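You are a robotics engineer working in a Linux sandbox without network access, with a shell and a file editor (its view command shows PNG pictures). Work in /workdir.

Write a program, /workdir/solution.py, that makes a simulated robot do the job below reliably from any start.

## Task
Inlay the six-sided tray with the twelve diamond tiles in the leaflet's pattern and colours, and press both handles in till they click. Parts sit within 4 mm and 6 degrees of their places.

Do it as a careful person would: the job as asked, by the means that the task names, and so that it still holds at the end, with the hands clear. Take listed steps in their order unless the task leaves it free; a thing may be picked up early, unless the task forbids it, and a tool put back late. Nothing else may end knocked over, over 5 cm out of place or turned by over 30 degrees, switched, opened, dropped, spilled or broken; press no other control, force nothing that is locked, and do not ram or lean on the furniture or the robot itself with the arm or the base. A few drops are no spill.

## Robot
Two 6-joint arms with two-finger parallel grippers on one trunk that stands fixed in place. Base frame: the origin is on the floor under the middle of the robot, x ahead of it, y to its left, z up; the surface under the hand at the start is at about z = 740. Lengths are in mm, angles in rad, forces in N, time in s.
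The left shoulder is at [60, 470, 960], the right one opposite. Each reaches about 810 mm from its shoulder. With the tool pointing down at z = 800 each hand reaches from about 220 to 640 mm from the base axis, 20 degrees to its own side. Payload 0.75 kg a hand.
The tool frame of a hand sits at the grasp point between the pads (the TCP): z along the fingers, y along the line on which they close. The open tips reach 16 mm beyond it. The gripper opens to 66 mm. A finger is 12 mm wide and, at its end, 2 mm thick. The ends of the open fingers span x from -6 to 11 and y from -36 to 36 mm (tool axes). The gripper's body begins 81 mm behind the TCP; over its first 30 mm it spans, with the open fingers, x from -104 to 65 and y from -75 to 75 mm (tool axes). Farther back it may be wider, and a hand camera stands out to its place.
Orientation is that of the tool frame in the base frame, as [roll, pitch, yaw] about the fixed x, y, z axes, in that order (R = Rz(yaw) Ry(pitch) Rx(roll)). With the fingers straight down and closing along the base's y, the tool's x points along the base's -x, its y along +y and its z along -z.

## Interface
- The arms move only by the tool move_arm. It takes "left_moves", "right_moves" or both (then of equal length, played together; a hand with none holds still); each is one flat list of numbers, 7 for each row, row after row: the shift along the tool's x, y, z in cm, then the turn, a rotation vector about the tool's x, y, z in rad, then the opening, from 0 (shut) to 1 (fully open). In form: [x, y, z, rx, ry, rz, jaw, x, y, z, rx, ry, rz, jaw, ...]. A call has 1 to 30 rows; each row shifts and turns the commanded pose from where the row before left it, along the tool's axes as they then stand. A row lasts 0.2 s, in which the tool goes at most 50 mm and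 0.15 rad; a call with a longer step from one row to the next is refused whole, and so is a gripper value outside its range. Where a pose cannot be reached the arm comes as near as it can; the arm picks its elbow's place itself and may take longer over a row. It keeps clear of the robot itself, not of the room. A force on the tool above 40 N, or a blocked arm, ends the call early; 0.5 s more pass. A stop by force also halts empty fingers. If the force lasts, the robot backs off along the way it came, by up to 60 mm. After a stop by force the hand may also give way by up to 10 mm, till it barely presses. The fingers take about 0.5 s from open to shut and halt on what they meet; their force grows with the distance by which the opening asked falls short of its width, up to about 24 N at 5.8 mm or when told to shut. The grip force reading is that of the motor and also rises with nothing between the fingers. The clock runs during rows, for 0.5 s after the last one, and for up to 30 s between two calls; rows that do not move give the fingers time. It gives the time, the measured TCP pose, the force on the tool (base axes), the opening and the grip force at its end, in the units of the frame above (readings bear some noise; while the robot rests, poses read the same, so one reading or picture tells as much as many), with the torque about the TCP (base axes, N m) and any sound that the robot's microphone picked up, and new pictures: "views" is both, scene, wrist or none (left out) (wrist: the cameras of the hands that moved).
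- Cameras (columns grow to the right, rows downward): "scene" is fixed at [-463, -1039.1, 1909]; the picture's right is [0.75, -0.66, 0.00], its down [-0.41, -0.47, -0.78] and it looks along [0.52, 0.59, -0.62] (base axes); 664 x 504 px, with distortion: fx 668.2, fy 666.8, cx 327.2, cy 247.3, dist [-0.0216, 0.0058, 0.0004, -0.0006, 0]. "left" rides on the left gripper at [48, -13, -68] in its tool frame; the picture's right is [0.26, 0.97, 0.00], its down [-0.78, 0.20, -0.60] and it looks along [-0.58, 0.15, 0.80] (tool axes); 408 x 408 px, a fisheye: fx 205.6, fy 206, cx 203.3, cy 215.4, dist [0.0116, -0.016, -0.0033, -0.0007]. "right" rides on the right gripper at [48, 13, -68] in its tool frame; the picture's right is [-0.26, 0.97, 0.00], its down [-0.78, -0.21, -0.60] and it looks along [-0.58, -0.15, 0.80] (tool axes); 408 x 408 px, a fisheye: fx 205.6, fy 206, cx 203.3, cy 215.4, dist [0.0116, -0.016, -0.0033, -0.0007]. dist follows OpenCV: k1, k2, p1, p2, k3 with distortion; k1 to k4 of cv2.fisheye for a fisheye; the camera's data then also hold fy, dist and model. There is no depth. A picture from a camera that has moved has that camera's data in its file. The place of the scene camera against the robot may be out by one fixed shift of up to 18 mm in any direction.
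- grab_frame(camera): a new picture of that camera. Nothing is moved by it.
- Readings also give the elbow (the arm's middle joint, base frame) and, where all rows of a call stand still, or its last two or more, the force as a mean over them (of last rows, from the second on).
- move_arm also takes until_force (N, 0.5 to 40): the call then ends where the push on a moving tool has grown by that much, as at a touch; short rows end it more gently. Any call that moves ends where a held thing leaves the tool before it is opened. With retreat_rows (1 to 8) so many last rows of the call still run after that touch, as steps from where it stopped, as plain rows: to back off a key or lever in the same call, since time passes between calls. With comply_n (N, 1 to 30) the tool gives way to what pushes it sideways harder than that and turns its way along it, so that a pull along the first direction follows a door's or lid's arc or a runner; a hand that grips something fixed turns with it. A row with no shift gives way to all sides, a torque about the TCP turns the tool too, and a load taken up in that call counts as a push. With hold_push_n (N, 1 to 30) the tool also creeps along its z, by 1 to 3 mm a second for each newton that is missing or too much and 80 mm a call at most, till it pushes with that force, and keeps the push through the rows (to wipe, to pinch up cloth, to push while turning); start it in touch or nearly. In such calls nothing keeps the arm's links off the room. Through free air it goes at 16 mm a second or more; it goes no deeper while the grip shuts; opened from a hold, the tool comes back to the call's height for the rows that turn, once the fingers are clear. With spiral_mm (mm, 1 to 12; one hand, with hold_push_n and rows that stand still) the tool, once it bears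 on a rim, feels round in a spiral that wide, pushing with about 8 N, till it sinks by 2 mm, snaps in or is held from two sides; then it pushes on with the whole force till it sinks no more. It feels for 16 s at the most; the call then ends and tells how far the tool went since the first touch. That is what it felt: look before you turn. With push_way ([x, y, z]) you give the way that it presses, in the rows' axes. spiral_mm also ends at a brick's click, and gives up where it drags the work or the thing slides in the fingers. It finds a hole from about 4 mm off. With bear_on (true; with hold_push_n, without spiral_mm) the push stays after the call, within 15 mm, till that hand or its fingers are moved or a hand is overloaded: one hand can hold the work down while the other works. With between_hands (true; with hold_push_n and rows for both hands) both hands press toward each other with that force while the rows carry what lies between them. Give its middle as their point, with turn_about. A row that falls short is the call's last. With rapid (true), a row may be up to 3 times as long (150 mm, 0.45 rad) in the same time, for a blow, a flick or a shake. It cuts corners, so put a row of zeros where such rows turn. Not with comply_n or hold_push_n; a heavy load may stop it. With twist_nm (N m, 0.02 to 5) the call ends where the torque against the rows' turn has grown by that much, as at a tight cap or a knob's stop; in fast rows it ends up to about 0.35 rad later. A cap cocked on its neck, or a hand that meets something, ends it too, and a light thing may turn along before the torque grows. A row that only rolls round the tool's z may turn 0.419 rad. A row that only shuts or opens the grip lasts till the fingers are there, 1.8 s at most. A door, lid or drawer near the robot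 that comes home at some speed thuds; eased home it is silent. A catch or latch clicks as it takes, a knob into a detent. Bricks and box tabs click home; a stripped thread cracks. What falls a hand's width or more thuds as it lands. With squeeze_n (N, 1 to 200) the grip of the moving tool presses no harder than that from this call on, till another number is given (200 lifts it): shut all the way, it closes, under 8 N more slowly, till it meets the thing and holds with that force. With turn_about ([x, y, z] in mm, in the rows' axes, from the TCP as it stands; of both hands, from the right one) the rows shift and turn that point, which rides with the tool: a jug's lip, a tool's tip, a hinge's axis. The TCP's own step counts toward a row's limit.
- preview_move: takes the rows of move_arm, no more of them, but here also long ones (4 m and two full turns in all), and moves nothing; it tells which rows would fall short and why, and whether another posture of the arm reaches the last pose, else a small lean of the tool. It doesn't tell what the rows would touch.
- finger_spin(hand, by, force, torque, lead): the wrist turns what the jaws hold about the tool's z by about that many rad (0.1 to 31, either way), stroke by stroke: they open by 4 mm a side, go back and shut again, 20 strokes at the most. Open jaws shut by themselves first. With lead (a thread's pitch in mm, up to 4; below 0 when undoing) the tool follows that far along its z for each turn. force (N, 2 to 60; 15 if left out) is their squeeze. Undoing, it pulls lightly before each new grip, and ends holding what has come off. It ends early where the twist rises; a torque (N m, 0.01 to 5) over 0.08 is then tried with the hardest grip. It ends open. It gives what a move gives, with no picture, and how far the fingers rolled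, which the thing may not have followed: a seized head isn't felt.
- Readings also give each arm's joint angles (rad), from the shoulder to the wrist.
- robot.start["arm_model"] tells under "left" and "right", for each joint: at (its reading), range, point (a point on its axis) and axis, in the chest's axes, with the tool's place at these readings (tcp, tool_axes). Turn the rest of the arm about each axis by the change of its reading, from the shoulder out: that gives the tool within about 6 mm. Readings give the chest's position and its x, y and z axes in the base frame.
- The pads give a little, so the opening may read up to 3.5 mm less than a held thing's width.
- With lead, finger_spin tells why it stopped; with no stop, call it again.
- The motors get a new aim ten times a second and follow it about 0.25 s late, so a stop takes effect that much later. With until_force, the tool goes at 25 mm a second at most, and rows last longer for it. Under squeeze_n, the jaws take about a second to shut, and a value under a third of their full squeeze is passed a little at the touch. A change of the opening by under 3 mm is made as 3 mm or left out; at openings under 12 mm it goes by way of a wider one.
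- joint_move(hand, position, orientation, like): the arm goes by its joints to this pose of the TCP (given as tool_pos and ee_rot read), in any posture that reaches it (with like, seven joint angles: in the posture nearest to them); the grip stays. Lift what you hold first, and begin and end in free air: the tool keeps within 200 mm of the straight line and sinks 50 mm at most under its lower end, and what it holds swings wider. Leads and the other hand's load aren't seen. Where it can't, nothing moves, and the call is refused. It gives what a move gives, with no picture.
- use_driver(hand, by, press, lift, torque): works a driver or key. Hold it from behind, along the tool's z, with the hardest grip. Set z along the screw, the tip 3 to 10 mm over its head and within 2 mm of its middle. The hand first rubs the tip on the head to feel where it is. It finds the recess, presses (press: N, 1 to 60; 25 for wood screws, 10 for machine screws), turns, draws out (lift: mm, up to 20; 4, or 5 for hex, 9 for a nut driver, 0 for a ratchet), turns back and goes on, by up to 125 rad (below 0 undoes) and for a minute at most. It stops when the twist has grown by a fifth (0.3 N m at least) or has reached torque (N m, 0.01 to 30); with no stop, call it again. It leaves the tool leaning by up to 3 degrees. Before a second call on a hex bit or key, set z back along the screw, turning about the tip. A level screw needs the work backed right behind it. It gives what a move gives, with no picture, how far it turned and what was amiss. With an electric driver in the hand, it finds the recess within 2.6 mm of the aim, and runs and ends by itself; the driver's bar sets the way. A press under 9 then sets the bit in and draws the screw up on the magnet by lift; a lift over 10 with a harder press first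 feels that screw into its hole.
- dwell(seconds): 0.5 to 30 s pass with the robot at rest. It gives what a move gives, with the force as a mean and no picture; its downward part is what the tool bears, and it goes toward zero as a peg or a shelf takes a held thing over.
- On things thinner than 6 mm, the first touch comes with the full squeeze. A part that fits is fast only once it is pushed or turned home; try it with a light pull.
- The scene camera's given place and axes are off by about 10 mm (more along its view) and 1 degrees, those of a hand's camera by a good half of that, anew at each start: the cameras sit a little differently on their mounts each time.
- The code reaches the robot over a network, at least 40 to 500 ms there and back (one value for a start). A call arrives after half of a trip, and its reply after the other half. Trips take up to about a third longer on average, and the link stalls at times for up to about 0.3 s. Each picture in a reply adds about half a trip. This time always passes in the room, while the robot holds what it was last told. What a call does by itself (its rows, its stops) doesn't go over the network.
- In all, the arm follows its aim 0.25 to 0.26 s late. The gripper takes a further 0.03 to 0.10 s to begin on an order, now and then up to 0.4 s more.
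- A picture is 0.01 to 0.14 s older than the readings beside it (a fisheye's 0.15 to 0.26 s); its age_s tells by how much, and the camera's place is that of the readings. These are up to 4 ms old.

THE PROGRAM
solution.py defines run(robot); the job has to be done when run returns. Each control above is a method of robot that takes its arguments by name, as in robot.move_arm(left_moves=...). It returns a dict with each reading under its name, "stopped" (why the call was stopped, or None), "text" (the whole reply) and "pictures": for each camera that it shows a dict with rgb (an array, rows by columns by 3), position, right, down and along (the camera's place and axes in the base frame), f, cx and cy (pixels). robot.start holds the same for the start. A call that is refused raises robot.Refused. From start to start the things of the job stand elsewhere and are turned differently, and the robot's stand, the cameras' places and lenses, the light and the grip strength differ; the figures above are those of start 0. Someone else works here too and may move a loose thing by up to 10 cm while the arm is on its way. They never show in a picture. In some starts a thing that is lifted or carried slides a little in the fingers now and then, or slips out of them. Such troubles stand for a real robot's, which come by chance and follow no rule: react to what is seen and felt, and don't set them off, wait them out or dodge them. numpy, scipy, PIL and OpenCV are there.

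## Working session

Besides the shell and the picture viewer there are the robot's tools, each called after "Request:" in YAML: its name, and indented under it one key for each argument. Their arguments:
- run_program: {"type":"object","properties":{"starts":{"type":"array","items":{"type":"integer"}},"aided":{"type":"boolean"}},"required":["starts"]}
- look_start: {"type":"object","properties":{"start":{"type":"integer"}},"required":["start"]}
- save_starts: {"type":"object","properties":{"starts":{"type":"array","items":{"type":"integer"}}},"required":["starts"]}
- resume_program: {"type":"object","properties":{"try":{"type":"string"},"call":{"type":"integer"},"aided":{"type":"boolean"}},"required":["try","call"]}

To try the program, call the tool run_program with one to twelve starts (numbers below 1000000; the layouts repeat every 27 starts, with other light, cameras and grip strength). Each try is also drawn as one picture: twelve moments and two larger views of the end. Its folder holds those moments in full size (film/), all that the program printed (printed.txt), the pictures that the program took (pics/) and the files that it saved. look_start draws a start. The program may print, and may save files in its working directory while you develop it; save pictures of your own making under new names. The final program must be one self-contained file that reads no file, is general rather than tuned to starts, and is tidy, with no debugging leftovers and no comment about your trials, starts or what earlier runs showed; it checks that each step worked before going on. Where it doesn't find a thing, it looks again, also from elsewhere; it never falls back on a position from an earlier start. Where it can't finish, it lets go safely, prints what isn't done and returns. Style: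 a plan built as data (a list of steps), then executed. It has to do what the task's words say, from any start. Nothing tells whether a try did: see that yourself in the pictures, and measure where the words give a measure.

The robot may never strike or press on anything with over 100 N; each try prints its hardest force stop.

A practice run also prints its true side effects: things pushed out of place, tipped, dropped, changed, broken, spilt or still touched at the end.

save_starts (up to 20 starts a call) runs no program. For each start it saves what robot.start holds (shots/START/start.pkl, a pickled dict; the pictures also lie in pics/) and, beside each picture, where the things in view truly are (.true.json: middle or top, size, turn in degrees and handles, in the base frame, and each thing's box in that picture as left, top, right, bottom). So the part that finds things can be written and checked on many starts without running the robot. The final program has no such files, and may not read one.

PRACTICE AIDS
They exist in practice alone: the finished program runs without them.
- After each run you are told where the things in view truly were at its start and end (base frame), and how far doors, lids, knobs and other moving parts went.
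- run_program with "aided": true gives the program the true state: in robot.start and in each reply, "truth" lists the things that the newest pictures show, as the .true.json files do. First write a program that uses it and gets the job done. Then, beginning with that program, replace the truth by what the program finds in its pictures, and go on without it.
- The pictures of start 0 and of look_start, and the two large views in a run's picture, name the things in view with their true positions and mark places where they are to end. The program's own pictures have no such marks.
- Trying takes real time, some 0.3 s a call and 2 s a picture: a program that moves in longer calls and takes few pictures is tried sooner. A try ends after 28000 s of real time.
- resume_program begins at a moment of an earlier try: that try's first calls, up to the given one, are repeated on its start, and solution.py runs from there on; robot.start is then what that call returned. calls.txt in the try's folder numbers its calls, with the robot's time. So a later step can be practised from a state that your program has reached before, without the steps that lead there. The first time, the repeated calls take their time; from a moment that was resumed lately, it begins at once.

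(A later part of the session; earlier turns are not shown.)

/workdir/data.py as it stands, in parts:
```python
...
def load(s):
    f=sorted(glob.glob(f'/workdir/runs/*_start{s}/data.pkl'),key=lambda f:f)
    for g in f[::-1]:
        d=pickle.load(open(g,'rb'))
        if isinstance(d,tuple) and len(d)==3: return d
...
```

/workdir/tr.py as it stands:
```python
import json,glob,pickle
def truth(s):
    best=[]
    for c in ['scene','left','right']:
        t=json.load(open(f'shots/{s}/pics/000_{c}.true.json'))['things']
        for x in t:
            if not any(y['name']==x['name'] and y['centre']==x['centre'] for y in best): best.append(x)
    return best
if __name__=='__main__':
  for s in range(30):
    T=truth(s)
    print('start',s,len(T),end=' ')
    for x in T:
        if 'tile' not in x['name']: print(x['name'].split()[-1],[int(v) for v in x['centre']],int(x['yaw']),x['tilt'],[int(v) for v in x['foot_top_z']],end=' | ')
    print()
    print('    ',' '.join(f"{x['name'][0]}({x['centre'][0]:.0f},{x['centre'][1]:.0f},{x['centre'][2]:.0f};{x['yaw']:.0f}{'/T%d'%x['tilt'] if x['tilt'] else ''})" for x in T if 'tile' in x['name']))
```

```bash
cd /workdir && cat src/f_find.py src/g_bench.py
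```

```text
# ---------------------------------------------------------------- finding things


def fit_mount(arm, views):
    """Finds where the camera sits on the hand from the dark outline of the open fingers."""
    nominal, edges = CAMERA_MOUNT[arm.hand], finger_edges(views[0].width)
    for view in views:
        view.T, view.usable = nominal, view.lit
    light = cv2.GaussianBlur(np.log(np.mean([view.rgb.mean(2) for view in views], 0) + 10), (0, 0), 1.5)
    shifts = np.array(list(itertools.product(np.arange(-18, 18.1, 1.5), repeat=3)))
    outside, inside = (view.sample(view.project(edges[::3, POINT] + way * edges[::3, OUT] + shifts[:, None]), light)
                       for way in (2.0, -1.0))
    best = shifts[np.argsort(-np.minimum(outside - inside, 0.9).sum(1))[:4]]
    fit = max((fit_edges(views, edges, np.eye(4), spread(8, 0.7), (5, 3, 2, 2), start=pose(shift)) for shift in best),
              key=lambda f: f.met)
    arm.mount = inv(fit.T) @ nominal
    for view in views:
        arm.frame(view)
    return fit


def grid_in(outline, step):
    """Points spread over a convex outline."""
    low, high = outline.min(0), outline.max(0)
    points = np.array(list(itertools.product(*(np.arange(a + (b - a) % step / 2, b, step) for a, b in zip(low, high)))))
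    return points[(at_height(points, 0.5) @ prism(outline, 0, 1)[:, :3].T + prism(outline, 0, 1)[:, 3]).max(1) < 0]


def ring_of(outline, count):
    return np.vstack([np.linspace(a, b, count, endpoint=False) for a, b in zip(outline, np.roll(outline, -1, 0))])


def best_views(views, place, count):
    """The views that show the surroundings of a place best."""
    around = place + at_height(grid_in(hexagon(50), 20), 0)
    merit = [view.sees(view.project(around)).mean() ** 2 / np.linalg.norm(view.T[:3, 3] - place) for view in views]
    return [views[k] for k in np.argsort(merit)[::-1][:count] if merit[k] > 0]


TRAY_RIM = at_height(np.vstack([ring_of(hexagon(106), 8)]
                               + [grid_in(rectangle(-50, 50, s * 117, s * 133), 12) for s in (1, -1)]), RIM_TOP)
TRAY_IN = np.vstack([TRAY_RIM, at_height(ring_of(hexagon(60), 3), RIM_TOP)])
TRAY_OUT = at_height(np.array([p for p in ring_of(hexagon(124), 9) if abs(p[1]) < 120]
                              + [(x, s * 147) for x in range(-50, 51, 12) for s in (1, -1)]), RIM_TOP / 2)


def spot_tray(view, centre, half):
    """The tray's rough pose by its dark wood, and how well it matches (0 to 1)."""
    def rate(poses):
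        return (agreement([view], "walnut", carried(poses, TRAY_IN))
                - agreement([view], "walnut", carried(poses, TRAY_OUT))) / 2
    places = seeds([view], "walnut", centre + RIM_TOP * UP, half, 55, 0.15, 120, 3) + [centre + RIM_TOP * UP]
    return search(rate, [pose(p - RIM_TOP * UP) for p in places], (25, 25, 3, 1, 1, 5), 400, 12)


def fit_tray(rig, view, solids, starts=None):
    """Fits the tray in a view, from as many starts as the doubt about it calls for."""
    tray, doubt = rig.tray, rig.sighting(view)[1]
    wide = math.sqrt(doubt[0, 0] + doubt[1, 1])
    pixels = 3 * wide * view.focal[0] / np.linalg.norm(view.T[:3, 3] - tray[:3, 3])
    reaches = [r for r in (10, 6) if r < 1.6 * pixels] + [4, 2.5, 2]
    starts = starts or [tray] + [shifted(tray, wide * rot_z(k * 60 * DEG)[0]) for k in range(6) if wide > 4]

    def hiding(T):
        return [placed(solid, T) for solid in TRAY_SOLIDS] + [placed(solid, T @ inv(tray)) for solid in solids]
    return max((fit_edges([view], TRAY_EDGES, tray, np.linalg.inv(doubt), reaches, hiding, start=start)
                for start in starts), key=lambda fit: fit.met)


def read_leaflet(views, board):
    """The leaflet's pose, the colour that it gives the tiles of each lie, and how well that matches."""
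    spots = at_height(np.vstack([ring_of(TILE_CORNERS * 0.6, 1), [[0, 0]]]), 0)
    points = [drawn(np.vstack([apply(slot_pose(slot), spots) for slot in SLOTS if lie_of(slot) == lie])) for lie in LIES]
    schemes = list(itertools.permutations(COLOURS))

    def rate_schemes(poses):
        shown = {colour: [agreement(views, colour, carried(poses, p)) for p in points] for colour in ("blue", "green")}
        return np.array([sum(3 * shown[colour][scheme.index(colour)] - sum(shown[colour]) for colour in shown)
                         for scheme in schemes]) / (8 * len(views))
    starts = np.array([flat_pose(board[0, 3] + x, board[1, 3] + y, TABLE_TOP, yaw * DEG)
                       for x in range(240, 420, 9) for y in range(-240, 241, 6) for yaw in range(-21, 22, 7)])
    starts = starts[np.argsort(-rate_schemes(starts).max(0))[:30]]
    T, rating = search(lambda poses: rate_schemes(poses).max(0), starts, (5, 4, 1, 0, 0, 4), 300, 8)
    return T, dict(zip(LIES, schemes[rate_schemes(T[None]).argmax()])), rating


Grip = namedtuple("Grip", "T width opening cost")        # the hand's pose in the thing's frame


def grip_pose(R, point, way, depth):
    """The hand with axes R whose fingertips' foremost corner lies this deep along way, beyond the point."""
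    tips = point + way * (depth - TIP_HALF * abs(R[:, 0] @ way))
    return pose(tips - TIP * R[:, 2], R)


class Thing:
    """A loose part. One that lies in the tray keeps its pose in the tray's frame."""

    def __init__(self, rig, stuff, T):
        self.rig, self.stuff, self.home, self.in_tray = rig, stuff, None, False
        self.T = T

    @property
    def T(self):
        return self.rig.tray @ self.kept if self.in_tray else self.kept

    @T.setter
    def T(self, T):
        local = inv(self.rig.tray) @ T
        self.in_tray = np.linalg.norm(local[:2, 3]) < LUG_OUT
        self.kept = local if self.in_tray else T

    @property
    def place(self):
        return self.T[:3, 3]

    def trusts(self, fit):
        return fit.share >= self.LEAST_SHARE and fit.met >= self.LEAST_MET

    def rests(self, relief):
        return lambda poses: relief.rested(poses, self.POINTS, self.RADII)


class Tile(Thing):
    POINTS, RADII = at_height(np.vstack([ring_of(TILE_CORNERS, 14), grid_in(TILE_CORNERS, 8)]), -TILE_THICK), 0.0
    INSIDE = at_height(np.vstack([ring_of(TILE_CORNERS * 0.85, 6), ring_of(TILE_CORNERS * 0.45, 2)]), 0)
    OUTSIDE = at_height(ring_of(TILE_CORNERS * 1.22, 8), -3)
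    LYING, LEAST_SHARE, LEAST_MET, SEEDS = raised(np.eye(4), TILE_THICK), 0.78, 34, (12, 0.3, 55)
    GRIPS = [Grip(grip_pose(tool_axes(heading * DEG, lean * DEG), along * rot_z(heading * DEG)[:, 0], -UP, 5.5 + abs(lean) / 30),
                  TILE_WIDTH, opening, 0.3 * (lean / 30) ** 2 + 0.1 * (lean < 0) + abs(along) / 20 + (60 - opening) / 20)
             for heading in (30, -30, 150, 210) for lean in range(-20, 36, 5) for along in (0, 8, -8) for opening in (60, 54)]

    def __str__(self):
        return f"{self.stuff} tile"

    def parts(self):
        return [apply(self.T, np.vstack([at_height(TILE_CORNERS, z) for z in (0, -TILE_THICK)]))]

    def faces(self):
        return np.split(self.parts()[0], 2)

    def solids(self):
        return [placed(TILE_SOLID, self.T)]

    def match(self, views, poses):
        return (agreement(views, self.stuff, carried(poses, self.INSIDE))
                - agreement(views, self.stuff, carried(poses, self.OUTSIDE))) / (2 * len(views))

    def judge(self, view, edges, inner, outer):
        """Takes a step for the tile's edge if what lies inside it is like the face farther in."""
        face = view.project(edges[:, POINT] - 5 * edges[:, OUT])[:, None]
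        gap = np.log(view.sample(inner) + 12) - np.log(view.sample(face) + 12)
        light = gap.mean(2)
        unlike = (light / 0.3) ** 2 + ((gap - light[..., None]) ** 2).sum(2) / 0.14 ** 2
        return np.exp(-0.5 * unlike * view.sees(face)) * (0.75 + 0.25 * view.sample(inner, view.evidence(self.stuff)))

    def fit(self, view, T, info, reaches=(6, 4, 2.5, 2), solids=()):
        return fit_edges([view], TILE_EDGES, T, info, reaches, solids, self.judge)

    def guesses(self, views, place, relief):
        """Poses near a place that suit the colours in the views: lying flat first, then leaning."""
        def rate(poses):
            return self.match(views, poses)
        flat = [pose(place, rot_z(yaw * DEG)) for yaw in range(0, 180, 15)]
        yield search(rate, flat, (9, 9, 0, 0, 0, 10), 200, 8, self.rests(relief))[0]
        for way in range(0, 360, 60):
            tilt = rot(25 * DEG * rot_z(way * DEG)[0])
            leaning = [pose(place, tilt @ T[:3, :3]) for T in flat]
            yield search(rate, leaning, (8, 8, 0, 6, 6, 10), 200, 8, self.rests(relief))[0]


def handle_grips():
    grips = []
    for turn, lean, back in itertools.product(range(-130, 131, 10), range(-20, 41, 10), (0, math.pi)):
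        R = rot_x(turn * DEG) @ tool_axes(back, lean * DEG)
        for depth in (3.0, 5.0, 9.0):
            shallow = max(0.0, 6 - depth + TIP_HALF * math.sin(abs(lean) * DEG))
            if shallow < 4:
                grips.append(Grip(grip_pose(R, np.zeros(3), rot_x(turn * DEG) @ -UP, depth), 2 * BAR_RADIUS,
                                  20 if depth < 4 else 24, 0.3 * (lean / 30) ** 2 + 0.1 * shallow))
    for turn, side, x, back in itertools.product(range(60, 171, 10), (1, -1), (HOLE_X, -HOLE_X), (1, -1)):
        R = rot_x(side * turn * DEG) @ tool_axes(back * math.pi / 2, 0)
        if turn <= 120:
            T = grip_pose(R, np.array([x, 0, -16.5 - (90 - turn) / 12]), rot_x(side * math.pi / 2) @ -UP, 5.0)
            grips.append(Grip(T, 2 * POST_RADIUS, 22, 0.6 + 0.3 * ((turn - 90) / 30) ** 2))
        else:
            grips.append(Grip(grip_pose(R, np.array([x, 0, -28.5]), R[:, 2], 5.0), 2 * COLLAR_RADIUS, 26, 2.0))
    return grips


class Handle(Thing):
    POINTS, RADII = np.hsplit(np.vstack([np.linspace([*a, r], [*b, r], int(np.linalg.norm(b - a) / 4) + 2)
                                         for a, b, r in HANDLE_RODS]), [3])
    RADII = RADII[:, 0]
    SPINES = [(np.c_[np.linspace(-49, 49, 13), np.zeros((13, 2))], 0, BAR_RADIUS, 0.22),
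              (np.array([(x, 0, -z) for x in (-HOLE_X, HOLE_X) for z in (11, 17, 23)]), 2, POST_RADIUS, 0.16),
              (np.array([(x, 0, -28.5) for x in (-HOLE_X, HOLE_X)]), 2, COLLAR_RADIUS, 0.07)]
    BEYOND = np.array([(s * (BAR_HALF + d), 0, 0) for s in (1, -1) for d in (3.5, 5)])
    LYING, LEAST_SHARE, LEAST_MET, SEEDS = pose((0, 0, BAR_RADIUS + 0.3), rot_x(91.5 * DEG)), 0.52, 50, (18, 0.05, 90)
    GRIPS = handle_grips()

    def __str__(self):
        return "handle"

    def parts(self):
        ring = [rot_z(k * 60 * DEG)[0] for k in range(6)]
        return [apply(self.T, [end + r * np.roll(n, 0 if a[0] == b[0] else 1) for end in (a, b) for n in ring])
                for a, b, r in HANDLE_RODS]

    def faces(self):
        return [at_height(hexagon(r * 0.95), r) + p for p, r in zip(apply(self.T, self.POINTS), self.RADII)]

    def solids(self):
        return [placed(prism(rectangle(-BAR_HALF, BAR_HALF, -BAR_RADIUS, BAR_RADIUS), -BAR_RADIUS, BAR_RADIUS), self.T)] + [
            placed(prism(hexagon(COLLAR_RADIUS) + [x, 0], -COLLAR_DEPTH, 0), self.T) for x in (-HOLE_X, HOLE_X)]

    def match(self, views, poses):
        """How well each pose puts brass on the handle's rods and none beside them."""
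        total = -0.1 * agreement(views, "brass", carried(poses, self.BEYOND))
        for view, (spine, axis, radius, weight) in itertools.product(views, self.SPINES):
            middle = carried(poses, spine)
            across = unit(np.cross(poses[:, None, :3, axis], middle - view.T[:3, 3]))
            for sign, reach in ((1, radius - 1.8), (-1, radius + 2.5)):
                total += sign * weight * agreement([view], "brass", np.hstack([middle + reach * across, middle - reach * across]))
        return total / len(views)

    @staticmethod
    def judge(view, edges, inner, outer):
        brass = view.evidence("brass")
        is_peg = ((edges[:, EDGE] > 0) & (edges[:, EDGE] % 3 == 0))[:, None]
        return np.where(is_peg, 0.8, 0.6 + 0.4 * view.sample(inner, brass)) * (0.6 - 0.4 * view.sample(outer, brass))

    def fit(self, view, T, info, reaches=(6, 4, 2.5, 2), solids=()):
        return fit_edges([view], handle_edges, T, info, reaches, solids, self.judge)

    def guesses(self, views, place, relief):
        """The poses near a place that suit the colours in the views best, standing, leaning or lying."""
        def rate(poses):
            return self.match(views, poses)
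        found = [search(rate, [pose(place, rot_z(yaw * DEG) @ rot_x(roll * DEG)) for yaw in range(first, first + 180, 12)],
                        (16, 16, 0, 2, 2, 8), 300, 7, self.rests(relief)) for roll in (0, 60, 90, 125) for first in (-45, 135)]
        found = [search(rate, [T], (3, 3, 4, 6, 6, 3), 200, 9) for T, _ in sorted(found, key=lambda f: -f[1])[:3]]
        return [T for T, rating in sorted(found, key=lambda f: -f[1]) if rating > max(f[1] for f in found) - 0.04]


# ---------------------------------------------------------------- the work place

BOARD_GUESS = np.array([520.0, 25.0, BOARD_TOP])
LEAST_ROOM = 0.08                   # joint room that a planned pose has to leave


class Lost(Trouble):
    """A thing is not where it was last seen."""


def backed(T, distance):
    """The hand drawn back as nearly upward as the plane of its fingers allows."""
    return shifted(T, distance * unit(UP - T[2, 1] * T[:3, 1]))


class Bench:
    """What is known of the board and the things on it, and the means to look at them."""

    def __init__(self, robot):
        self.rig = Rig(robot)
        self.arms, self.things = self.rig.arms, []
        self.board = self.leaflet = self.scheme = None

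    def lying(self, *without):
        """The things that no hand holds."""
        return [thing for thing in self.things if thing not in without + tuple(arm.load for arm in self.arms)]

    def relief(self, *without):
        faces = [face for thing in self.lying(*without) for face in thing.faces()]
        faces += [] if self.board is None else fixture_faces(self.board, self.rig.tray)
        return Relief(faces + ([] if self.leaflet is None else leaflet_faces(self.leaflet)))

    def solids_near(self, place, reach, *without):
        return [solid for thing in self.lying(*without) if np.linalg.norm(thing.place - place) < reach
                for solid in thing.solids()]

    def arm_near(self, place):
        return min(self.arms, key=lambda arm: np.linalg.norm(place - shoulder(arm.hand)))

    # ---- getting about

    def park_pose(self, arm):
        return pose((340, 470 * arm.side, 980), tool_axes(0, 0))

    def park(self, arm):
        if apart(arm.tool(), self.park_pose(arm))[0] > 60:
            self.travel(arm, self.park_pose(arm))

    def travel(self, arm, goal):
        """Takes a hand to a pose in free air by the lowest way that is clear; the other hand gives room."""
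        other, = [a for a in self.arms if a is not arm]
        if np.linalg.norm(goal[:2, 3] - other.tool()[:2, 3]) < 420 and apart(goal, self.park_pose(arm))[0] > 1:
            self.park(other)
        relief, parts, start = self.relief(), hand_parts(max(arm.jaw, arm.reading("width"))), arm.tool()
        if arm.load:
            parts.append((apply(inv(arm.grip), arm.load.POINTS), 10, np.max(arm.load.RADII)))
        parts, solve = [(points, 10, below) for points, _, below in parts], arm.solver()
        for level in (0, 830, 860, 900, 950, 1000):
            first, last = (raised(T, max(0, level - T[2, 3])) for T in (start, goal))
            if min(joint_room(solve(first)), joint_room(solve(last))) < -0.01:
                continue
            way = np.array([arm.tool(q) for q in arm.path_between(solve(first), solve(last), 15)])
            if relief.clearance(way, parts).min() > 8:
                break
        else:
            first, last = self.park_pose(arm), raised(goal, 30)
            arm.go(raised(start, 30), 20)
        for T in [T for T, end in ((first, start), (last, goal)) if apart(T, end)[0] > 1] + [goal]:
            arm.go(T, 40)

    def viewpoint(self, arm, point, distance, aside=0.0, heading=None):
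        """A pose from which the hand's camera sees a point from about this far, clear of the fingers."""
        solve, relief = arm.solver(), self.relief()
        radial = math.atan2(*(point - shoulder(arm.hand))[1::-1])
        for farther, lean in itertools.product((1, 1.25, 1.6, 2), (0, 10, 20, 30, 38)):
            R = tool_axes(radial if heading is None else heading, lean * DEG)
            T = pose(point - R @ (arm.mount[:3, 3] + farther * distance * unit([-0.2, aside, 1])), R)
            if joint_room(solve(T)) > LEAST_ROOM and relief.clearance(T[None], hand_parts(JAW_OPEN))[0] > 20:
                return T
        raise Trouble("there is no place to look from")

    # ---- looking

    def look(self, arm):
        """A picture, from which the grip on a held thing and the arm's errors are brought up to date."""
        view = arm.look()
        if arm.load:
            self.check_grip(view)
            self.mask(view)
        view.has_tray = self.calibrate(view)
        self.mask(view)
        return view

    def look_at(self, arm, point, distance, aside=0.0, heading=None):
        arm.jaw = JAW_OPEN
        self.travel(arm, self.viewpoint(arm, point, distance, aside, heading))
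        return self.look(arm)

    def mask(self, view):
        arm = view.arm
        if arm.load:
            arm.load.T = arm.tool() @ inv(arm.grip)
            for part in arm.load.parts():
                view.cover(part)

    def calibrate(self, view, starts=None):
        """Learns from the tray, if the view shows enough of it, where the hand is against it."""
        tray = self.rig.tray
        solids = self.solids_near(tray[:3, 3], 200)
        if np.linalg.norm(view.T[:3, 3] - tray[:3, 3]) > 450:
            return False
        if len(shown_edges(view, moved_edges(TRAY_EDGES, tray), solids)) < 60:
            return False
        view.fit = fit = fit_tray(self.rig, view, solids, starts)
        if fit.share < 0.55 or fit.met < 50:
            return False
        self.rig.learn_from(view, fit)
        return True

    def check_grip(self, view):
        """Measures how the held thing lies in the fingers."""
        arm = view.arm
        thing, tool = arm.load, arm.tool()
        if arm.reading("width") < min(grip.width for grip in thing.GRIPS) - 5:
            raise Trouble(f"the {thing} has slipped out of the fingers")
        expected, info = tool @ inv(arm.grip), spread((4, 1, 3), (3, 6, 3), tool)
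        fit = thing.fit(view, expected, info, (8, 5, 3, 2, 2))
        if not thing.trusts(fit):
            guess, _ = search(lambda poses: thing.match([view], poses), [expected], (5, 5, 5, 9, 9, 9), 400, 12)
            fit = max(fit, thing.fit(view, guess, spread(3, 5)), key=lambda f: f.met)
        if not thing.trusts(fit):
            raise Trouble(f"the {thing} cannot be made out in the fingers")
        arm.grip = inv(fit.T) @ tool

    def find_tray(self, arm):
        """Looks at the tray from close by, wherever it may have got to."""
        for distance, heading in ((230, -60), (260, -35), (300, -15)):
            self.travel(arm, self.viewpoint(arm, apply(self.rig.tray, [0, 40 * arm.side, 15]), distance,
                                            heading=heading * arm.side * DEG))
            view = arm.look()
            T, _ = spot_tray(view, self.rig.tray[:3, 3], (120, 120))
            if self.calibrate(view, [T, self.rig.tray]) and view.fit.share > 0.65:
                return view
        raise Trouble("the tray was not found")

    def get_ready(self):
        """Measures the cameras and the arms, finds the tray and reads the leaflet."""
        rig, spots = self.rig, []
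        for arm in sorted(self.arms, key=lambda arm: -abs(arm.tool()[1, 3])):
            arm.sync(arm.solver()(self.park_pose(arm)))
        outlook = {arm: pose((430, 150 * arm.side, 1000), tool_axes(-30 * arm.side * DEG, 10 * DEG)) for arm in self.arms}
        for arm in self.arms:
            views = [arm.look()]
            for T in (shifted(outlook[arm], (-20, 130 * arm.side, 0)), outlook[arm]):
                self.travel(arm, T)
                views.append(arm.look())
            if fit_mount(arm, views).share < 0.6:
                raise Trouble(f"the {arm.hand} hand's fingers cannot be made out")
            arm.tint = board_tint(views)
            spots.append(spot_tray(views[-1], BOARD_GUESS, (220, 270)))
        T, _ = max(spots, key=lambda spot: spot[1])
        rig.state[:3] = [T[0, 3], T[1, 3], wrap(yaw_of(T), math.pi)]
        rig.unsettle_tray(20, 3)
        views = []
        for arm in self.arms[::-1]:
            self.find_tray(arm)
            self.travel(arm, outlook[arm])
            views.append(self.look(arm))
        self.board = rig.tray @ pose((-TRAY_ON_BOARD, 0, 0))
        self.leaflet, self.scheme, rating = read_leaflet(views, self.board)
        if rating < 0.15:
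            raise Trouble("the leaflet could not be read")

    # ---- finding the loose things

    def locate(self, thing, views, place):
        """The best fit, in the first view, of a thing that lies somewhere near a place."""
        best, solids = None, self.solids_near(place, 130, thing)
        for T in thing.guesses(views, place, self.relief(thing)):
            fit = thing.fit(views[0], T, spread(3, 4), solids=solids)
            best = fit if best is None or fit.merit > best.merit else best
            if thing.trusts(best) and best.share > 0.93:
                break
        return best

    def accept(self, thing, view, fit):
        """Gives a thing its fitted pose; one that lies flat on the board also tells how the hand stands."""
        T = fit.T = twin_near(fit.T, thing.T)
        for lying in twins(thing.LYING):
            level = flat_pose(T[0, 3], T[1, 3], BOARD_TOP, yaw_of(T @ inv(lying))) @ lying
            if (apart(level, T)[1] < 5 and (self.relief(thing).height(apply(level, thing.POINTS), 2) == BOARD_TOP).all()
                    and self.rig.learn_level(view, fit, level)):
                break
        thing.T = fit.T

    def refind(self, thing, view):
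        """Fits a thing near its known pose; tells whether it was there."""
        fit = thing.fit(view, thing.T, spread(4, 4), (9, 6, 4, 2.5, 2), self.solids_near(thing.place, 130, thing))
        if thing.trusts(fit):
            self.accept(thing, view, fit)
        return thing.trusts(fit)

    def places_of(self, thing, views, centre, half):
        """Where the views show a thing's stuff that belongs to no other known thing."""
        others = [other for other in self.lying(thing) if other.stuff == thing.stuff or isinstance(thing, Tile)]
        for view in views:
            view.arm.frame_mask(view)
            view.cover(hull_points(np.vstack(leaflet_faces(self.leaflet)), 7))
            for part in [part for other in others for part in other.parts()]:
                view.cover(part, grow=2)
        places = seeds(views, thing.stuff, np.r_[centre[:2], BOARD_TOP + 10], half, *thing.SEEDS)
        for view in views:
            view.arm.frame_mask(view)
        return places

    def study(self, thing, place, earlier=()):
        """Looks closely from two sides at a place; tells whether the thing was found about there."""
        arm = self.arm_near(place)
        views = [self.look_at(arm, place, 175, aside) for aside in (0.45, -0.45)][::-1]
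        for seed in self.places_of(thing, views, place, (130, 130))[:3]:
            near = best_views(views, seed, 2)
            fit = self.locate(thing, near + best_views(earlier, seed, 2), seed)
            if fit and thing.trusts(fit):
                thing.T = fit.T
                self.accept(thing, near[0], fit) if near[0] is views[0] else None
                return True
        return False

    def survey(self):
        """Finds every loose thing afresh, and looks from further places while one is missing."""
        self.things = [thing for thing in self.things if thing.home is not None]
        wanted = [Tile(self.rig, colour, self.board) for colour in COLOURS for _ in range(4)]
        wanted += [Handle(self.rig, "brass", self.board) for _ in range(2)]
        for thing in self.things:
            wanted.remove(next(other for other in wanted if other.stuff == thing.stuff))
        views = []
        for outlooks in ([(-40, 290, 310), (150, 310, 290), (0, 60, 290)],
                         [(-110, 200, 210), (-110, 400, 210), (40, 420, 210), (190, 400, 210), (120, 220, 210), (0, 50, 200)]):
            for arm in self.arms:
                views += [self.look_at(arm, apply(self.board, [x, y * arm.side, 5]), distance, heading=0.0)
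                          for x, y, distance in outlooks]
            for closely in (False, True):
                tried = []
                for thing in list(wanted):
                    if (closely or isinstance(thing, Tile)) and self.seek(thing, views, closely, tried):
                        self.things.append(thing)
                        wanted.remove(thing)
            if not wanted:
                return
        raise Trouble("not found: " + ", ".join(map(str, wanted)))

    def seek(self, thing, views, closely, tried):
        """Finds one more thing of a kind: a flat tile in the survey's views, others by a closer look."""
        for place in self.places_of(thing, views, self.board[:3, 3], (270, 530)):
            if any(stuff == thing.stuff and np.linalg.norm(place - p) < 30 for stuff, p in tried):
                continue
            if closely and self.study(thing, place, views):
                return True
            near = best_views(views, place, 2)
            if not closely and near:
                T = next(thing.guesses(near, place, self.relief()))
                fit = thing.fit(near[0], T, spread((4, 4, 2), (1, 1, 6)), solids=self.solids_near(place, 130))
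                inside = np.abs(apply(inv(self.board), fit.T[:3, 3]))[:2] < np.array(BOARD_HALF) - 10
                if thing.trusts(fit) and fit.share > 0.88 and inside.all():
                    thing.T = flat_pose(*fit.T[:2, 3], T[2, 3], yaw_of(fit.T))
                    return True
            tried.append((thing.stuff, place))
        return False
```

```bash
cd /workdir && cat src/h_plan.py src/i_job.py dev.py solution.py show.py build.sh
```

```text
# ---------------------------------------------------------------- choosing grips

Carry = namedtuple("Carry", "cost thing arm grip goal")


def strain(arm, poses):
    """A cost for having the hand at each pose, which grows toward the end of the arm's reach."""
    room = joint_room(arm.solver()(poses))
    return np.where(room > LEAST_ROOM, 0.03 / np.maximum(room, LEAST_ROOM), np.inf)


def grip_costs(arm, grips, T, relief):
    """What each grip costs an arm on a thing at this pose; infinite where the hand cannot get there."""
    poses = T @ np.array([grip.T for grip in grips])
    costs = np.maximum(strain(arm, poses), strain(arm, pose(35 * UP) @ poses)) + 0.2 * (1 + poses[:, 2, 2])
    openings = np.array([grip.opening for grip in grips])
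    for opening in set(openings):
        chosen = np.isfinite(costs) & (openings == opening)
        if chosen.any():
            gap = relief.clearance(poses[chosen], hand_parts(opening))
            costs[chosen] += np.where(gap > 0, 0.1 * np.exp(-gap), np.inf)
    return costs


class Ways:
    """The ways in which either arm can take a thing where it lies, and bring it to a goal."""

    def __init__(self, bench, thing, goal):
        self.bench, self.thing, self.relief = bench, thing, bench.relief(thing)
        own = np.array([grip.cost for grip in thing.GRIPS])
        self.goals = [] if goal is None else twins(goal)
        self.take = {arm: own + grip_costs(arm, thing.GRIPS, thing.T, self.relief) for arm in bench.arms}
        self.bring = {(arm, k): own + 2 * grip_costs(arm, thing.GRIPS, T, self.relief)
                      for arm in bench.arms for k, T in enumerate(self.goals)}

    def direct(self):
        """The best carry straight to the goal, if there is one."""
        carries = []
        for (arm, k), bring in self.bring.items():
            costs = self.take[arm] + bring
            carries.append(Carry(costs.min(), self.thing, arm, self.thing.GRIPS[costs.argmin()], self.goals[k]))
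        return cheapest(carries)

    def free_spots(self):
        """Poses in which the thing could lie on the bare board with room around it."""
        spots = np.array([self.bench.board @ flat_pose(x, y, 0, yaw * DEG) @ self.thing.LYING
                          for x in range(-140, 141, 20) for y in range(-380, 381, 20) for yaw in range(0, 360, 15)])
        points = carried(spots, self.thing.POINTS[::2])
        return spots[(self.relief.height(points, 14) == BOARD_TOP).all(1) & (self.relief.height(points) == BOARD_TOP).all(1)]

    def options_at(self, spots, costs):
        """For each spot the cheapest of the grips that have these costs (by arm): its cost, arm and grip."""
        bare, grips, table, options = Relief([]), self.thing.GRIPS, [], []
        for arm, cost in costs:
            fitting = [k for k in np.argsort(cost) if np.isfinite(cost[k])][:150]
            for k, flip in itertools.product(fitting, twins(np.eye(4))):
                held = flip @ grips[k].T
                if len([o for o in options if o[0] is arm]) < 60 and bare.clearance(
                        raised(self.thing.LYING @ held, TABLE_TOP)[None], hand_parts(grips[k].opening))[0] > 0:
                    table.append(cost[k] + strain(arm, spots @ held))
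                    options.append((arm, grips[k], flip))
        if not options:
            return np.full(len(spots), np.inf), []
        return np.min(table, 0), [options[k] for k in np.argmin(table, 0)]

    def relay(self):
        """The best carry to a spot on the board from which the goal can be reached, if there is one."""
        spots = self.free_spots()
        if not len(spots):
            return None
        costs, first = self.options_at(spots, self.take.items())
        hops = [first]
        if len(self.goals):
            onward, second = self.options_at(spots, [(arm, cost) for (arm, _), cost in self.bring.items()])
            costs, hops = costs + onward, [first, second]
        costs = costs + np.linalg.norm(spots[:, :2, 3] - self.thing.place[:2], axis=1) / 4000
        for k in np.argsort(costs)[:min(400, np.isfinite(costs).sum())]:
            if all(self.relief.clearance((spots[k] @ flip @ grip.T)[None], hand_parts(grip.opening + 4))[0] > -0.7
                   for _, grip, flip in (hop[k] for hop in hops)):
                arm, grip, flip = first[k]
                return Carry(costs[k], self.thing, arm, grip, spots[k] @ flip)
        return None


def cheapest(carries):
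    return min((carry for carry in carries if carry and np.isfinite(carry.cost)), key=lambda c: c.cost, default=None)


def outline_of(T):
    return apply(T, at_height(TILE_CORNERS, 0))[:, :2]


def easiest_entry(slot, neighbours):
    """The pose near a slot at which a tile has most room between the rim and these poses of tiles."""
    aim = slot_pose(slot, 0.0 if is_outer(slot) else 1.2)
    shifts = np.array(list(itertools.product(np.arange(-4, 4.1, 0.25), repeat=2)))
    own = outline_of(aim)
    corners = own + shifts[:, None]
    room = RIM_IN - (corners @ side_normals(hexagon(RIM_IN)).T).max((1, 2))
    for other in map(outline_of, neighbours):
        normals = np.vstack([side_normals(own), side_normals(other)])
        room = np.minimum(room, ((other @ normals.T).min(0) - (corners @ normals.T).max(1)).max(1))
    best = np.argmax(np.minimum(room, 2.2) - 0.1 * np.linalg.norm(shifts, axis=1))
    return shifted(aim, [*shifts[best], 0]), room[best]


# ---------------------------------------------------------------- the work


class Job(Bench):
    """The skills of the job."""

    def pick(self, carry):
        """Takes up a thing; tells False if it lay otherwise than the carry was planned for."""
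        thing, arm, grip, planned = carry.thing, carry.arm, carry.grip, carry.thing.T
        arm.jaw = JAW_OPEN
        self.travel(arm, backed(planned @ grip.T, 65))
        if not self.refind(thing, self.look(arm)):
            if not self.study(thing, thing.place):
                raise Lost(f"a {thing} has gone from its place")
            return False
        if np.greater(apart(thing.T, planned), (8, 6)).any():
            return False
        arm.jaw = grip.opening
        arm.go(backed(thing.T @ grip.T, 22), 20)
        seen = thing.T
        if not self.refind(thing, self.look(arm)) or np.greater(apart(thing.T, seen), (6, 6)).any():
            self.back_off(arm)
            return False
        arm.go(backed(thing.T @ grip.T, 8), 10)
        arm.go(thing.T @ grip.T, 6, free=False)
        width = arm.set_jaw(0)
        if not grip.width - 4.5 < width < grip.width + 2.5:
            arm.set_jaw(max(grip.opening, width + 6))
            self.back_off(arm)
            return False
        arm.load, arm.grip, thing.home = thing, inv(thing.T) @ arm.tool(), None
        arm.go(raised(arm.tool(), 45), 12)
        return True

    def back_off(self, arm, distance=45):
        arm.go(backed(arm.tool(), distance), 15)

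    def let_go(self, arm):
        arm.load.T = arm.tool() @ inv(arm.grip)
        arm.load = None
        arm.set_jaw(arm.reading("width") + 9)

    def put_down(self, carry):
        """Lays the held thing on the board."""
        arm, thing = carry.arm, carry.thing
        self.travel(arm, raised(carry.goal @ carry.grip.T, 35))
        self.look(arm)
        T = carry.goal @ arm.grip
        if apart(arm.grip, carry.grip.T)[1] > 12 or joint_room(arm.solver()(T)) < 0.02:
            T = carry.goal @ carry.grip.T
        parts = hand_parts(arm.reading("width")) + [(apply(inv(arm.grip), thing.POINTS), 0, np.max(thing.RADII) - 0.5)]
        T = raised(T, -self.relief().clearance(T[None], parts)[0])
        arm.go(raised(T, 8), 12)
        arm.go(T, 6, free=False)
        self.let_go(arm)
        self.back_off(arm)

    def fetch(self, things, goal):
        """Gets one of the things into a hand that can bring it to the goal, by way of the board if need be."""
        for _ in range(8):
            ways = [Ways(self, thing, goal) for thing in things]
            carry = cheapest(way.direct() for way in ways)
            relay = cheapest(way.relay() for way in ways) if carry is None else None
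            if carry is None and relay is None:
                raise Trouble(f"no {things[0]} can be brought to its place")
            if self.pick(carry or relay):
                if carry:
                    return carry
                self.put_down(relay)
        raise Trouble(f"no {things[0]} could be taken up")

    def lay_tile(self, slot):
        colour = self.scheme[lie_of(slot)]
        tiles = [thing for thing in self.things if thing.stuff == colour and thing.home is None]
        carry = self.fetch(tiles, raised(self.rig.tray @ slot_pose(slot), 8))
        arm, tile = carry.arm, carry.thing
        entry, _ = easiest_entry(slot, [thing.kept for thing in self.lying() if isinstance(thing, Tile) and thing.in_tray])
        turned = inv(self.rig.tray) @ carry.goal

        def hand_at(local, height):
            return raised(self.rig.tray @ twin_near(local, turned), height) @ arm.grip
        self.travel(arm, hand_at(entry, 45))
        for height in (20, 15):
            if not self.look(arm).has_tray:
                raise Trouble("the tray cannot be made out")
            arm.go(hand_at(entry, height), 10, within=1.0 if height == 15 else None)
        height = 0.8 - apply(arm.grip, np.vstack(both_fingers(FINGER_END, TILE_WIDTH)))[:, 2].min()
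        miss = arm.go(hand_at(entry, height), 5, free=False)
        final = slot_pose(slot, 1.6)
        if apart(final, entry)[0] > 1.2:
            arm.go(hand_at(final, height), 5, free=False)
        self.let_go(arm)
        tile.T = self.rig.tray @ twin_near(final, turned)
        self.back_off(arm, 40)
        arm.set_jaw(JAW_OPEN)
        view = self.look(arm)
        if not self.refind(tile, view):
            raise Trouble("the tile cannot be made out in the tray")
        tile.home = slot
"""dev harness: traces calls, saves views"""
import sys,os,pickle,time,traceback,functools,types
import core
from core import *
import dbg
LOG=None; ST=dict(n=0,views=[],job=None,truth={})
def log(*a):
    global LOG
    if LOG is None: LOG=open('log.txt','w')
    j=ST['job']; print(f"{j.rig.now['clock']:.0f}" if j else '',*a,file=LOG,flush=True)
def fp(T): return f"({T[0,3]:.1f},{T[1,3]:.1f},{T[2,3]:.1f} y{yaw_of(T)/DEG:.1f} t{math.acos(min(1,abs(T[2,2])))/DEG:.1f})"
def fmt(x):
    if isinstance(x,Thing): return f"{x.stuff}{fp(x.T)}"
    if isinstance(x,Arm): return x.hand[0].upper()
    if isinstance(x,Carry):
        H=x.thing.T@x.grip.T; return f"<{x.cost:.2f} {fmt(x.thing)} {fmt(x.arm)} w{x.grip.width:.0f}/{x.grip.opening} c{x.grip.cost:.2f} tool-tilt{math.acos(-H[2,2])/DEG:.0f} ->{fp(x.goal)}>"
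    if isinstance(x,Fit): return f"fit{fp(x.T)} {x.met}/{x.sought}"
    if isinstance(x,View): return f"view{getattr(x,'n','')}"
    if isinstance(x,np.ndarray): return fp(x) if x.shape==(4,4) else str(np.round(x,1).tolist()) if x.size<10 else 'arr'
    if isinstance(x,(list,tuple)): return '['+' '.join(fmt(y) for y in x[:6])+']'
    if isinstance(x,(float,np.floating)): return f'{x:.2f}'
    if isinstance(x,(Bench,Rig,Ways,Relief,dict)): return ''
    return str(x)
DEPTH=[0]
def trace(owner,name,enter=False,args=True):
    f=getattr(owner,name)
    @functools.wraps(f)
    def g(*a,**k):
        s=' '.join(fmt(x) for x in a) if args else ''
        if enter: log(' '*DEPTH[0]+'>',name,s)
        DEPTH[0]+=1; t=time.process_time()
        try: r=f(*a,**k)
        except Exception as e:
            DEPTH[0]-=1; log(' '*DEPTH[0]+'!',name,repr(e)); raise
        DEPTH[0]-=1; t=time.process_time()-t
        if not enter or r is not None: log(' '*DEPTH[0]+'<',name,'' if enter else s,'=',fmt(r),f'[{t:.1f}s]' if t>1 else '')
        return r
    setattr(owner,name,g)
def install(verbose=True):
    look=Arm.look
    def look2(self):
        v=look(self); v.n=ST['n']; ST['n']+=1; v.truth=self.rig.now.get('truth'); v.drawn=[]; ST['views'].append(v); return v
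    Arm.look=look2
    fe=core.fit_edges
    def fe2(views,edges,T,info,reaches,solids=(),judge=None,start=None):
        f=fe(views,edges,T,info,reaches,solids,judge,start); v=views[0]
        if hasattr(v,'drawn'):
            rows=edges(apply(inv(f.T),v.T[:3,3])) if callable(edges) else edges
            rows=shown_edges(v,moved_edges(rows,f.T),solids(f.T) if callable(solids) else solids)
            v.drawn.append((v.project(rows[:,:3]) if len(rows) else np.zeros((0,2)),f.met,f.sought,'tray' if edges is TRAY_EDGES else 'thing'))
        return f
    core.fit_edges=fe2
    init=Bench.__init__
    def init2(self,robot): init(self,robot); ST['job']=self
    Bench.__init__=init2
    call=Rig.call
    def call2(self,name,**k):
        r=call(self,name,**k)
        if r.get('stopped'): log('STOP',r['stopped'])
        for l in r.get('text','').split('\n'):
            if any(w in l.lower() for w in('click','thud','sound','heard','crack')): log('SOUND',l[:200])
        return r
    Rig.call=call2
    cg=Bench.check_grip
    def cg2(self,view):
        g=view.arm.grip; cg(self,view); d=offset(inv(view.arm.grip),inv(g)); log(' '*DEPTH[0]+' grip',fmt(view),'shift(tool)',d[:3].round(1),'turn',(d[3:]/DEG).round(1),[x[1:3] for x in view.drawn],'w',view.width)
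    Bench.check_grip=cg2
    lf=Rig.learn_from
    def lf2(self,view,fit):
        d=offset(fit.T,self.tray); log(' '*DEPTH[0]+' tray',fmt(view),fit.met,fit.sought,d[:3].round(1),(d[3:]/DEG).round(2)); lf(self,view,fit)
    Rig.learn_from=lf2
    rf=Bench.refind
    def rf2(self,thing,view):
        T=thing.T; r=rf(self,thing,view); d=offset(thing.T,T); log(' '*DEPTH[0]+' refind',fmt(view),fmt(thing),r,view.drawn[-1][1:3],d[:3].round(1),(d[3:]/DEG).round(1)); return r
    Bench.refind=rf2
    mv=Rig.move
    def mv2(self,targets,*a,**k):
        pre={arm:(arm.q.copy(),arm.sent.copy(),arm.sag.copy(),arm.trail.copy(),arm.solver()(T) if T.ndim==2 else T) for arm,T in targets.items()}
        mv(self,targets,*a,**k)
        for arm,p in pre.items(): ST.setdefault('moves',[]).append(dict(hand=arm.hand,q0=p[0],sent0=p[1],sag=p[2],trail=p[3],goal=p[4],sent=arm.sent.copy(),q=arm.q.copy(),way=arm.way.copy(),load=arm.load is not None,args=a,F=arm.reading('wrist_force'),t=self.now['clock']))
    Rig.move=mv2
    go=Arm.go
    def go2(self,T,pace=30.0,within=None,free=True):
        m=go(self,T,pace,within,free)
        if within or not free: log(' '*DEPTH[0]+' go',fmt(self),fp(T),'miss',m[:3].round(1),(m[3:]/DEG).round(1),'F',self.reading('wrist_force'))
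        return m
    Arm.go=go2
    for n in('get_ready','survey','study','find_tray','pick','put_down','lay_tile','fetch'): trace(Job if n in Job.__dict__ else Bench,n,True,n!='fetch')
    for o,n in((Arm,'set_jaw'),): trace(o,n)
    for o,n in((core,'fit_mount'),(core,'read_leaflet'),(core,'spot_tray'),(Ways,'relay'),(Bench,'locate'),(core,'easiest_entry')): trace(o,n,args=False)
def finish():
    out=[]
    for v in ST['views']:
        out.append(dict(n=v.n,rgb=v.rgb.astype(np.uint8),T=v.T,focal=v.focal,centre=v.centre,dist=v.dist,usable=np.packbits(v.usable>0),hand=v.arm.hand,tint=v.arm.tint,mount=v.arm.mount,width=v.width,q=v.q,drawn=v.drawn,truth=v.truth))
    pickle.dump(out,open('views.pkl','wb'))
    pickle.dump(ST.get('moves'),open('moves.pkl','wb'))
    j=ST['job']
    for t in j.things:
        if isinstance(t,Tile) and t.home is not None:
            d=offset(twin_near(t.kept,slot_pose(t.home)),slot_pose(t.home)); r=rot_z(-t.home*DEG)@d[:3]; log('FINAL',t.home,t.stuff,'out,side,z',r.round(1),(d[3:]/DEG).round(1))
def wrapped(body):
    def run(robot):
        install()
        try: body(robot)
        except Exception: log(traceback.format_exc()); print(traceback.format_exc()[-600:])
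        finally: finish()
    return run
import sys; sys.path.insert(0,'/workdir')
from dev import *
def body(robot):
    j=Job(robot); j.get_ready(); log(j.scheme,fp(j.rig.tray)); j.survey()
    for t in j.things: log('THING',fmt(t))
    for slot in SLOTS: j.lay_tile(slot)
    for a in j.arms: j.park(a)
run=wrapped(body)
import sys,pickle,glob,cv2,numpy as np
from dbg import mosaic
def loadv(run):
    d=sorted(glob.glob(f'/workdir/runs/*{run}*'))[-1]; return pickle.load(open(d+'/views.pkl','rb'))
def pic(v,sc=1.5,gamma=.75,dots=True):
    im=(255*(v['rgb'][:,:,::-1]/255.)**gamma).astype(np.uint8); im=cv2.resize(im,None,fx=sc,fy=sc,interpolation=cv2.INTER_CUBIC)
    best={}
    for uv,met,sought,kind in v['drawn']:
        key=kind if kind=='tray' else (kind,)+tuple((uv.mean(0)//40).astype(int)) if len(uv) else 0
        if key not in best or met>=best[key][1]: best[key]=(uv,met,sought,kind)
    for i,(uv,met,sought,kind) in enumerate(best.values()):
        for u in uv if dots else []: cv2.circle(im,tuple(np.round(((u+.5)*sc-.5)*16).astype(int)),11,(255,0,255) if kind=='tray' else (0,0,255),-1,cv2.LINE_AA,4)
    cv2.putText(im,f"{v['n']} {v['hand'][0]} "+' '.join(f'{b[1]}/{b[2]}' for b in best.values()),(3,16),0,0.5,(0,255,255),1)
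    return im[:int(350*sc)]
if __name__=='__main__':
    V=loadv(sys.argv[1]); ns=[int(x) for x in sys.argv[2].split(',')]; sc=float(sys.argv[3]) if len(sys.argv)>3 else 1.25
    mosaic([pic(V[n],sc,dots=len(sys.argv)<5) for n in ns],min(len(ns),int(1640/408/sc)))
#!/bin/sh
cd /workdir; cat src/*.py > core.py
```

View /workdir/start0/pics/000_scene.png

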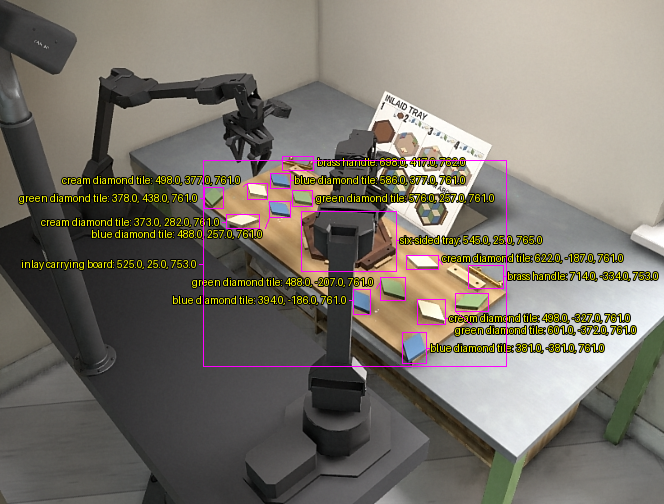

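```bash
cd /workdir && cat tr2.py && python tr2.py | cut -c1-220; python - <<'E'
import json
print(json.dumps(json.load(open('shots/20/pics/000_scene.true.json')) if False else '',indent=0))
E
ls shots/20 shots/20/pics 2>/dev/null
```

```text
from tr import *
for s in range(27):
    T=truth(s); tr=[x for x in T if 'tray' in x['name'] and 'leaf' not in x['name']]
    c=tr[0]['centre'] if tr else [0,0,0]
    print(s,'tray',c[:2],'H',[( int(x['centre'][0]-c[0]),int(x['centre'][1]-c[1]),int(x['centre'][2]),int(x['yaw']),x['tilt']) for x in T if 'handle' in x['name']], 'tilted',[(x['name'][0],int(x['centre'][0]-c[0]),int(x['centre'][1]-c[1]),int(x['centre'][2]),x['tilt']) for x in T if 'tile' in x['name'] and x['tilt']>3], 'nt',sum('tile' in x['name'] for x in T), 'xmax',max(int(x['centre'][0]-c[0]) for x in T if 'tile' in x['name']))
0 tray [545.0, 25.0] H [(153, 392, 762, -156, 91), (169, -359, 753, 0, 60)] tilted [] nt 12 xmax 77
1 tray [595.0, 25.0] H [(146, 257, 762, 125, 91), (113, -220, 762, -155, 91)] tilted [] nt 12 xmax 41
2 tray [495.0, -25.0] H [(192, 359, 747, 177, 91), (109, -216, 762, -17, 91)] tilted [('g', 44, -434, 760, 19)] nt 12 xmax 100
3 tray [595.0, 75.0] H [(115, 330, 781, 0, 0), (161, -293, 758, 2, 79)] tilted [] nt 12 xmax 41
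4 tray [595.0, 25.0] H [(81, 370, 770, 48, 86), (100, -484, 747, -87, 91)] tilted [('b', -147, -442, 756, 26)] nt 12 xmax 41
5 tray [545.0, -25.0] H [(186, 314, 747, -179, 91), (147, -260, 762, -139, 91)] tilted [] nt 12 xmax 59
6 tray [495.0, -25.0] H [(216, 399, 747, -12, 91), (124, -244, 762, -78, 91)] tilted [('c', -39, -436, 760, 18), ('g', 83, -435, 759, 21), ('b', -147, -439, 758, 18)] nt 12 xmax 83
7 tray [445.0, 125.0] H [(149, 263, 762, 151, 91), (171, -366, 754, -7, 63)] tilted [('c', 43, -435, 759, 36), ('b', 85, 440, 757, 26), ('b', -130, -434, 760, 39)] nt 12 xmax 85
8 tray [595.0, 75.0] H [(85, 217, 762, 176, 91), (162, -339, 756, 3, 128)] tilted [] nt 12 xmax 66
9 tray [495.0, 75.0] H [(126, 248, 762, -87, 91), (136, -375, 762, -40, 91)] tilted [] nt 12 xmax 55
10 tray [495.0, -25.0] H [(159, 375, 755, -58, 91), (115, -330, 781, 0, 0)] tilted [] nt 12 xmax 106
11 tray [495.0, 75.0] H [(185, 299, 747, -177, 91), (166, -358, 753, 0, 60)] tilted [] nt 12 xmax 64
12 tray [495.0, 75.0] H [(161, 323, 756, 0, 126), (142, -284, 778, 3, 0)] tilted [] nt 12 xmax 54
13 tray [495.0, 75.0] H [(164, 299, 757, 0, 72), (218, -338, 747, 7, 91)] tilted [('g', 48, -432, 761, 19)] nt 12 xmax 65
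14 tray [495.0, -25.0] H [(184, 408, 747, 176, 91), (163, -292, 758, 7, 133)] tilted [('b', -146, -439, 758, 24)] nt 12 xmax 41
15 tray [495.0, 75.0] H [(172, 297, 754, -3, 64), (150, -287, 758, -68, 85)] tilted [('c', -35, -446, 755, 22)] nt 12 xmax 85
16 tray [495.0, 75.0] H [(182, 297, 747, 179, 91), (-59, -442, 753, -91, 60)] tilted [] nt 12 xmax 151
17 tray [495.0, -75.0] H [(196, 282, 747, 171, 91), (165, -295, 756, 8, 128)] tilted [] nt 12 xmax 41
18 tray [495.0, -25.0] H [(162, 330, 756, 1, 126), (139, -379, 761, 69, 89)] tilted [] nt 12 xmax 69
19 tray [495.0, -25.0] H [(197, 354, 747, 180, 91), (29, -436, 756, -90, 126)] tilted [] nt 12 xmax 52
20 tray [495.0, 25.0] H [(220, 292, 747, -10, 91), (115, -330, 781, 0, 0)] tilted [] nt 12 xmax 138
21 tray [545.0, 25.0] H [(115, 330, 781, 0, 0), (147, -416, 762, 94, 91)] tilted [] nt 12 xmax 75
22 tray [495.0, 75.0] H [(166, 305, 755, 6, 123), (114, -210, 762, -167, 91)] tilted [('g', -140, 445, 756, 18), ('b', 105, 433, 760, 21)] nt 12 xmax 105
23 tray [495.0, -25.0] H [(154, 252, 757, 63, 77), (128, -395, 762, -59, 91)] tilted [('c', 167, -284, 757, 19)] nt 12 xmax 167
24 tray [595.0, -25.0] H [(115, 330, 781, 0, 0), (132, -391, 762, -64, 91)] tilted [('g', -140, 435, 760, 18)] nt 12 xmax 41
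25 tray [545.0, -75.0] H [(142, 418, 753, 52, 60), (147, -435, 753, -31, 60)] tilted [] nt 12 xmax 98
26 tray [495.0, -25.0] H [(169, 360, 754, 6, 63), (151, -382, 758, 56, 85)] tilted [] nt 12 xmax 53
""
shots/20:
pics
start.pkl

shots/20/pics:
000_left.json
000_left.png
000_left.true.json
000_right.json
000_right.png
000_right.true.json
000_scene.json
000_scene.png
000_scene.true.json
```

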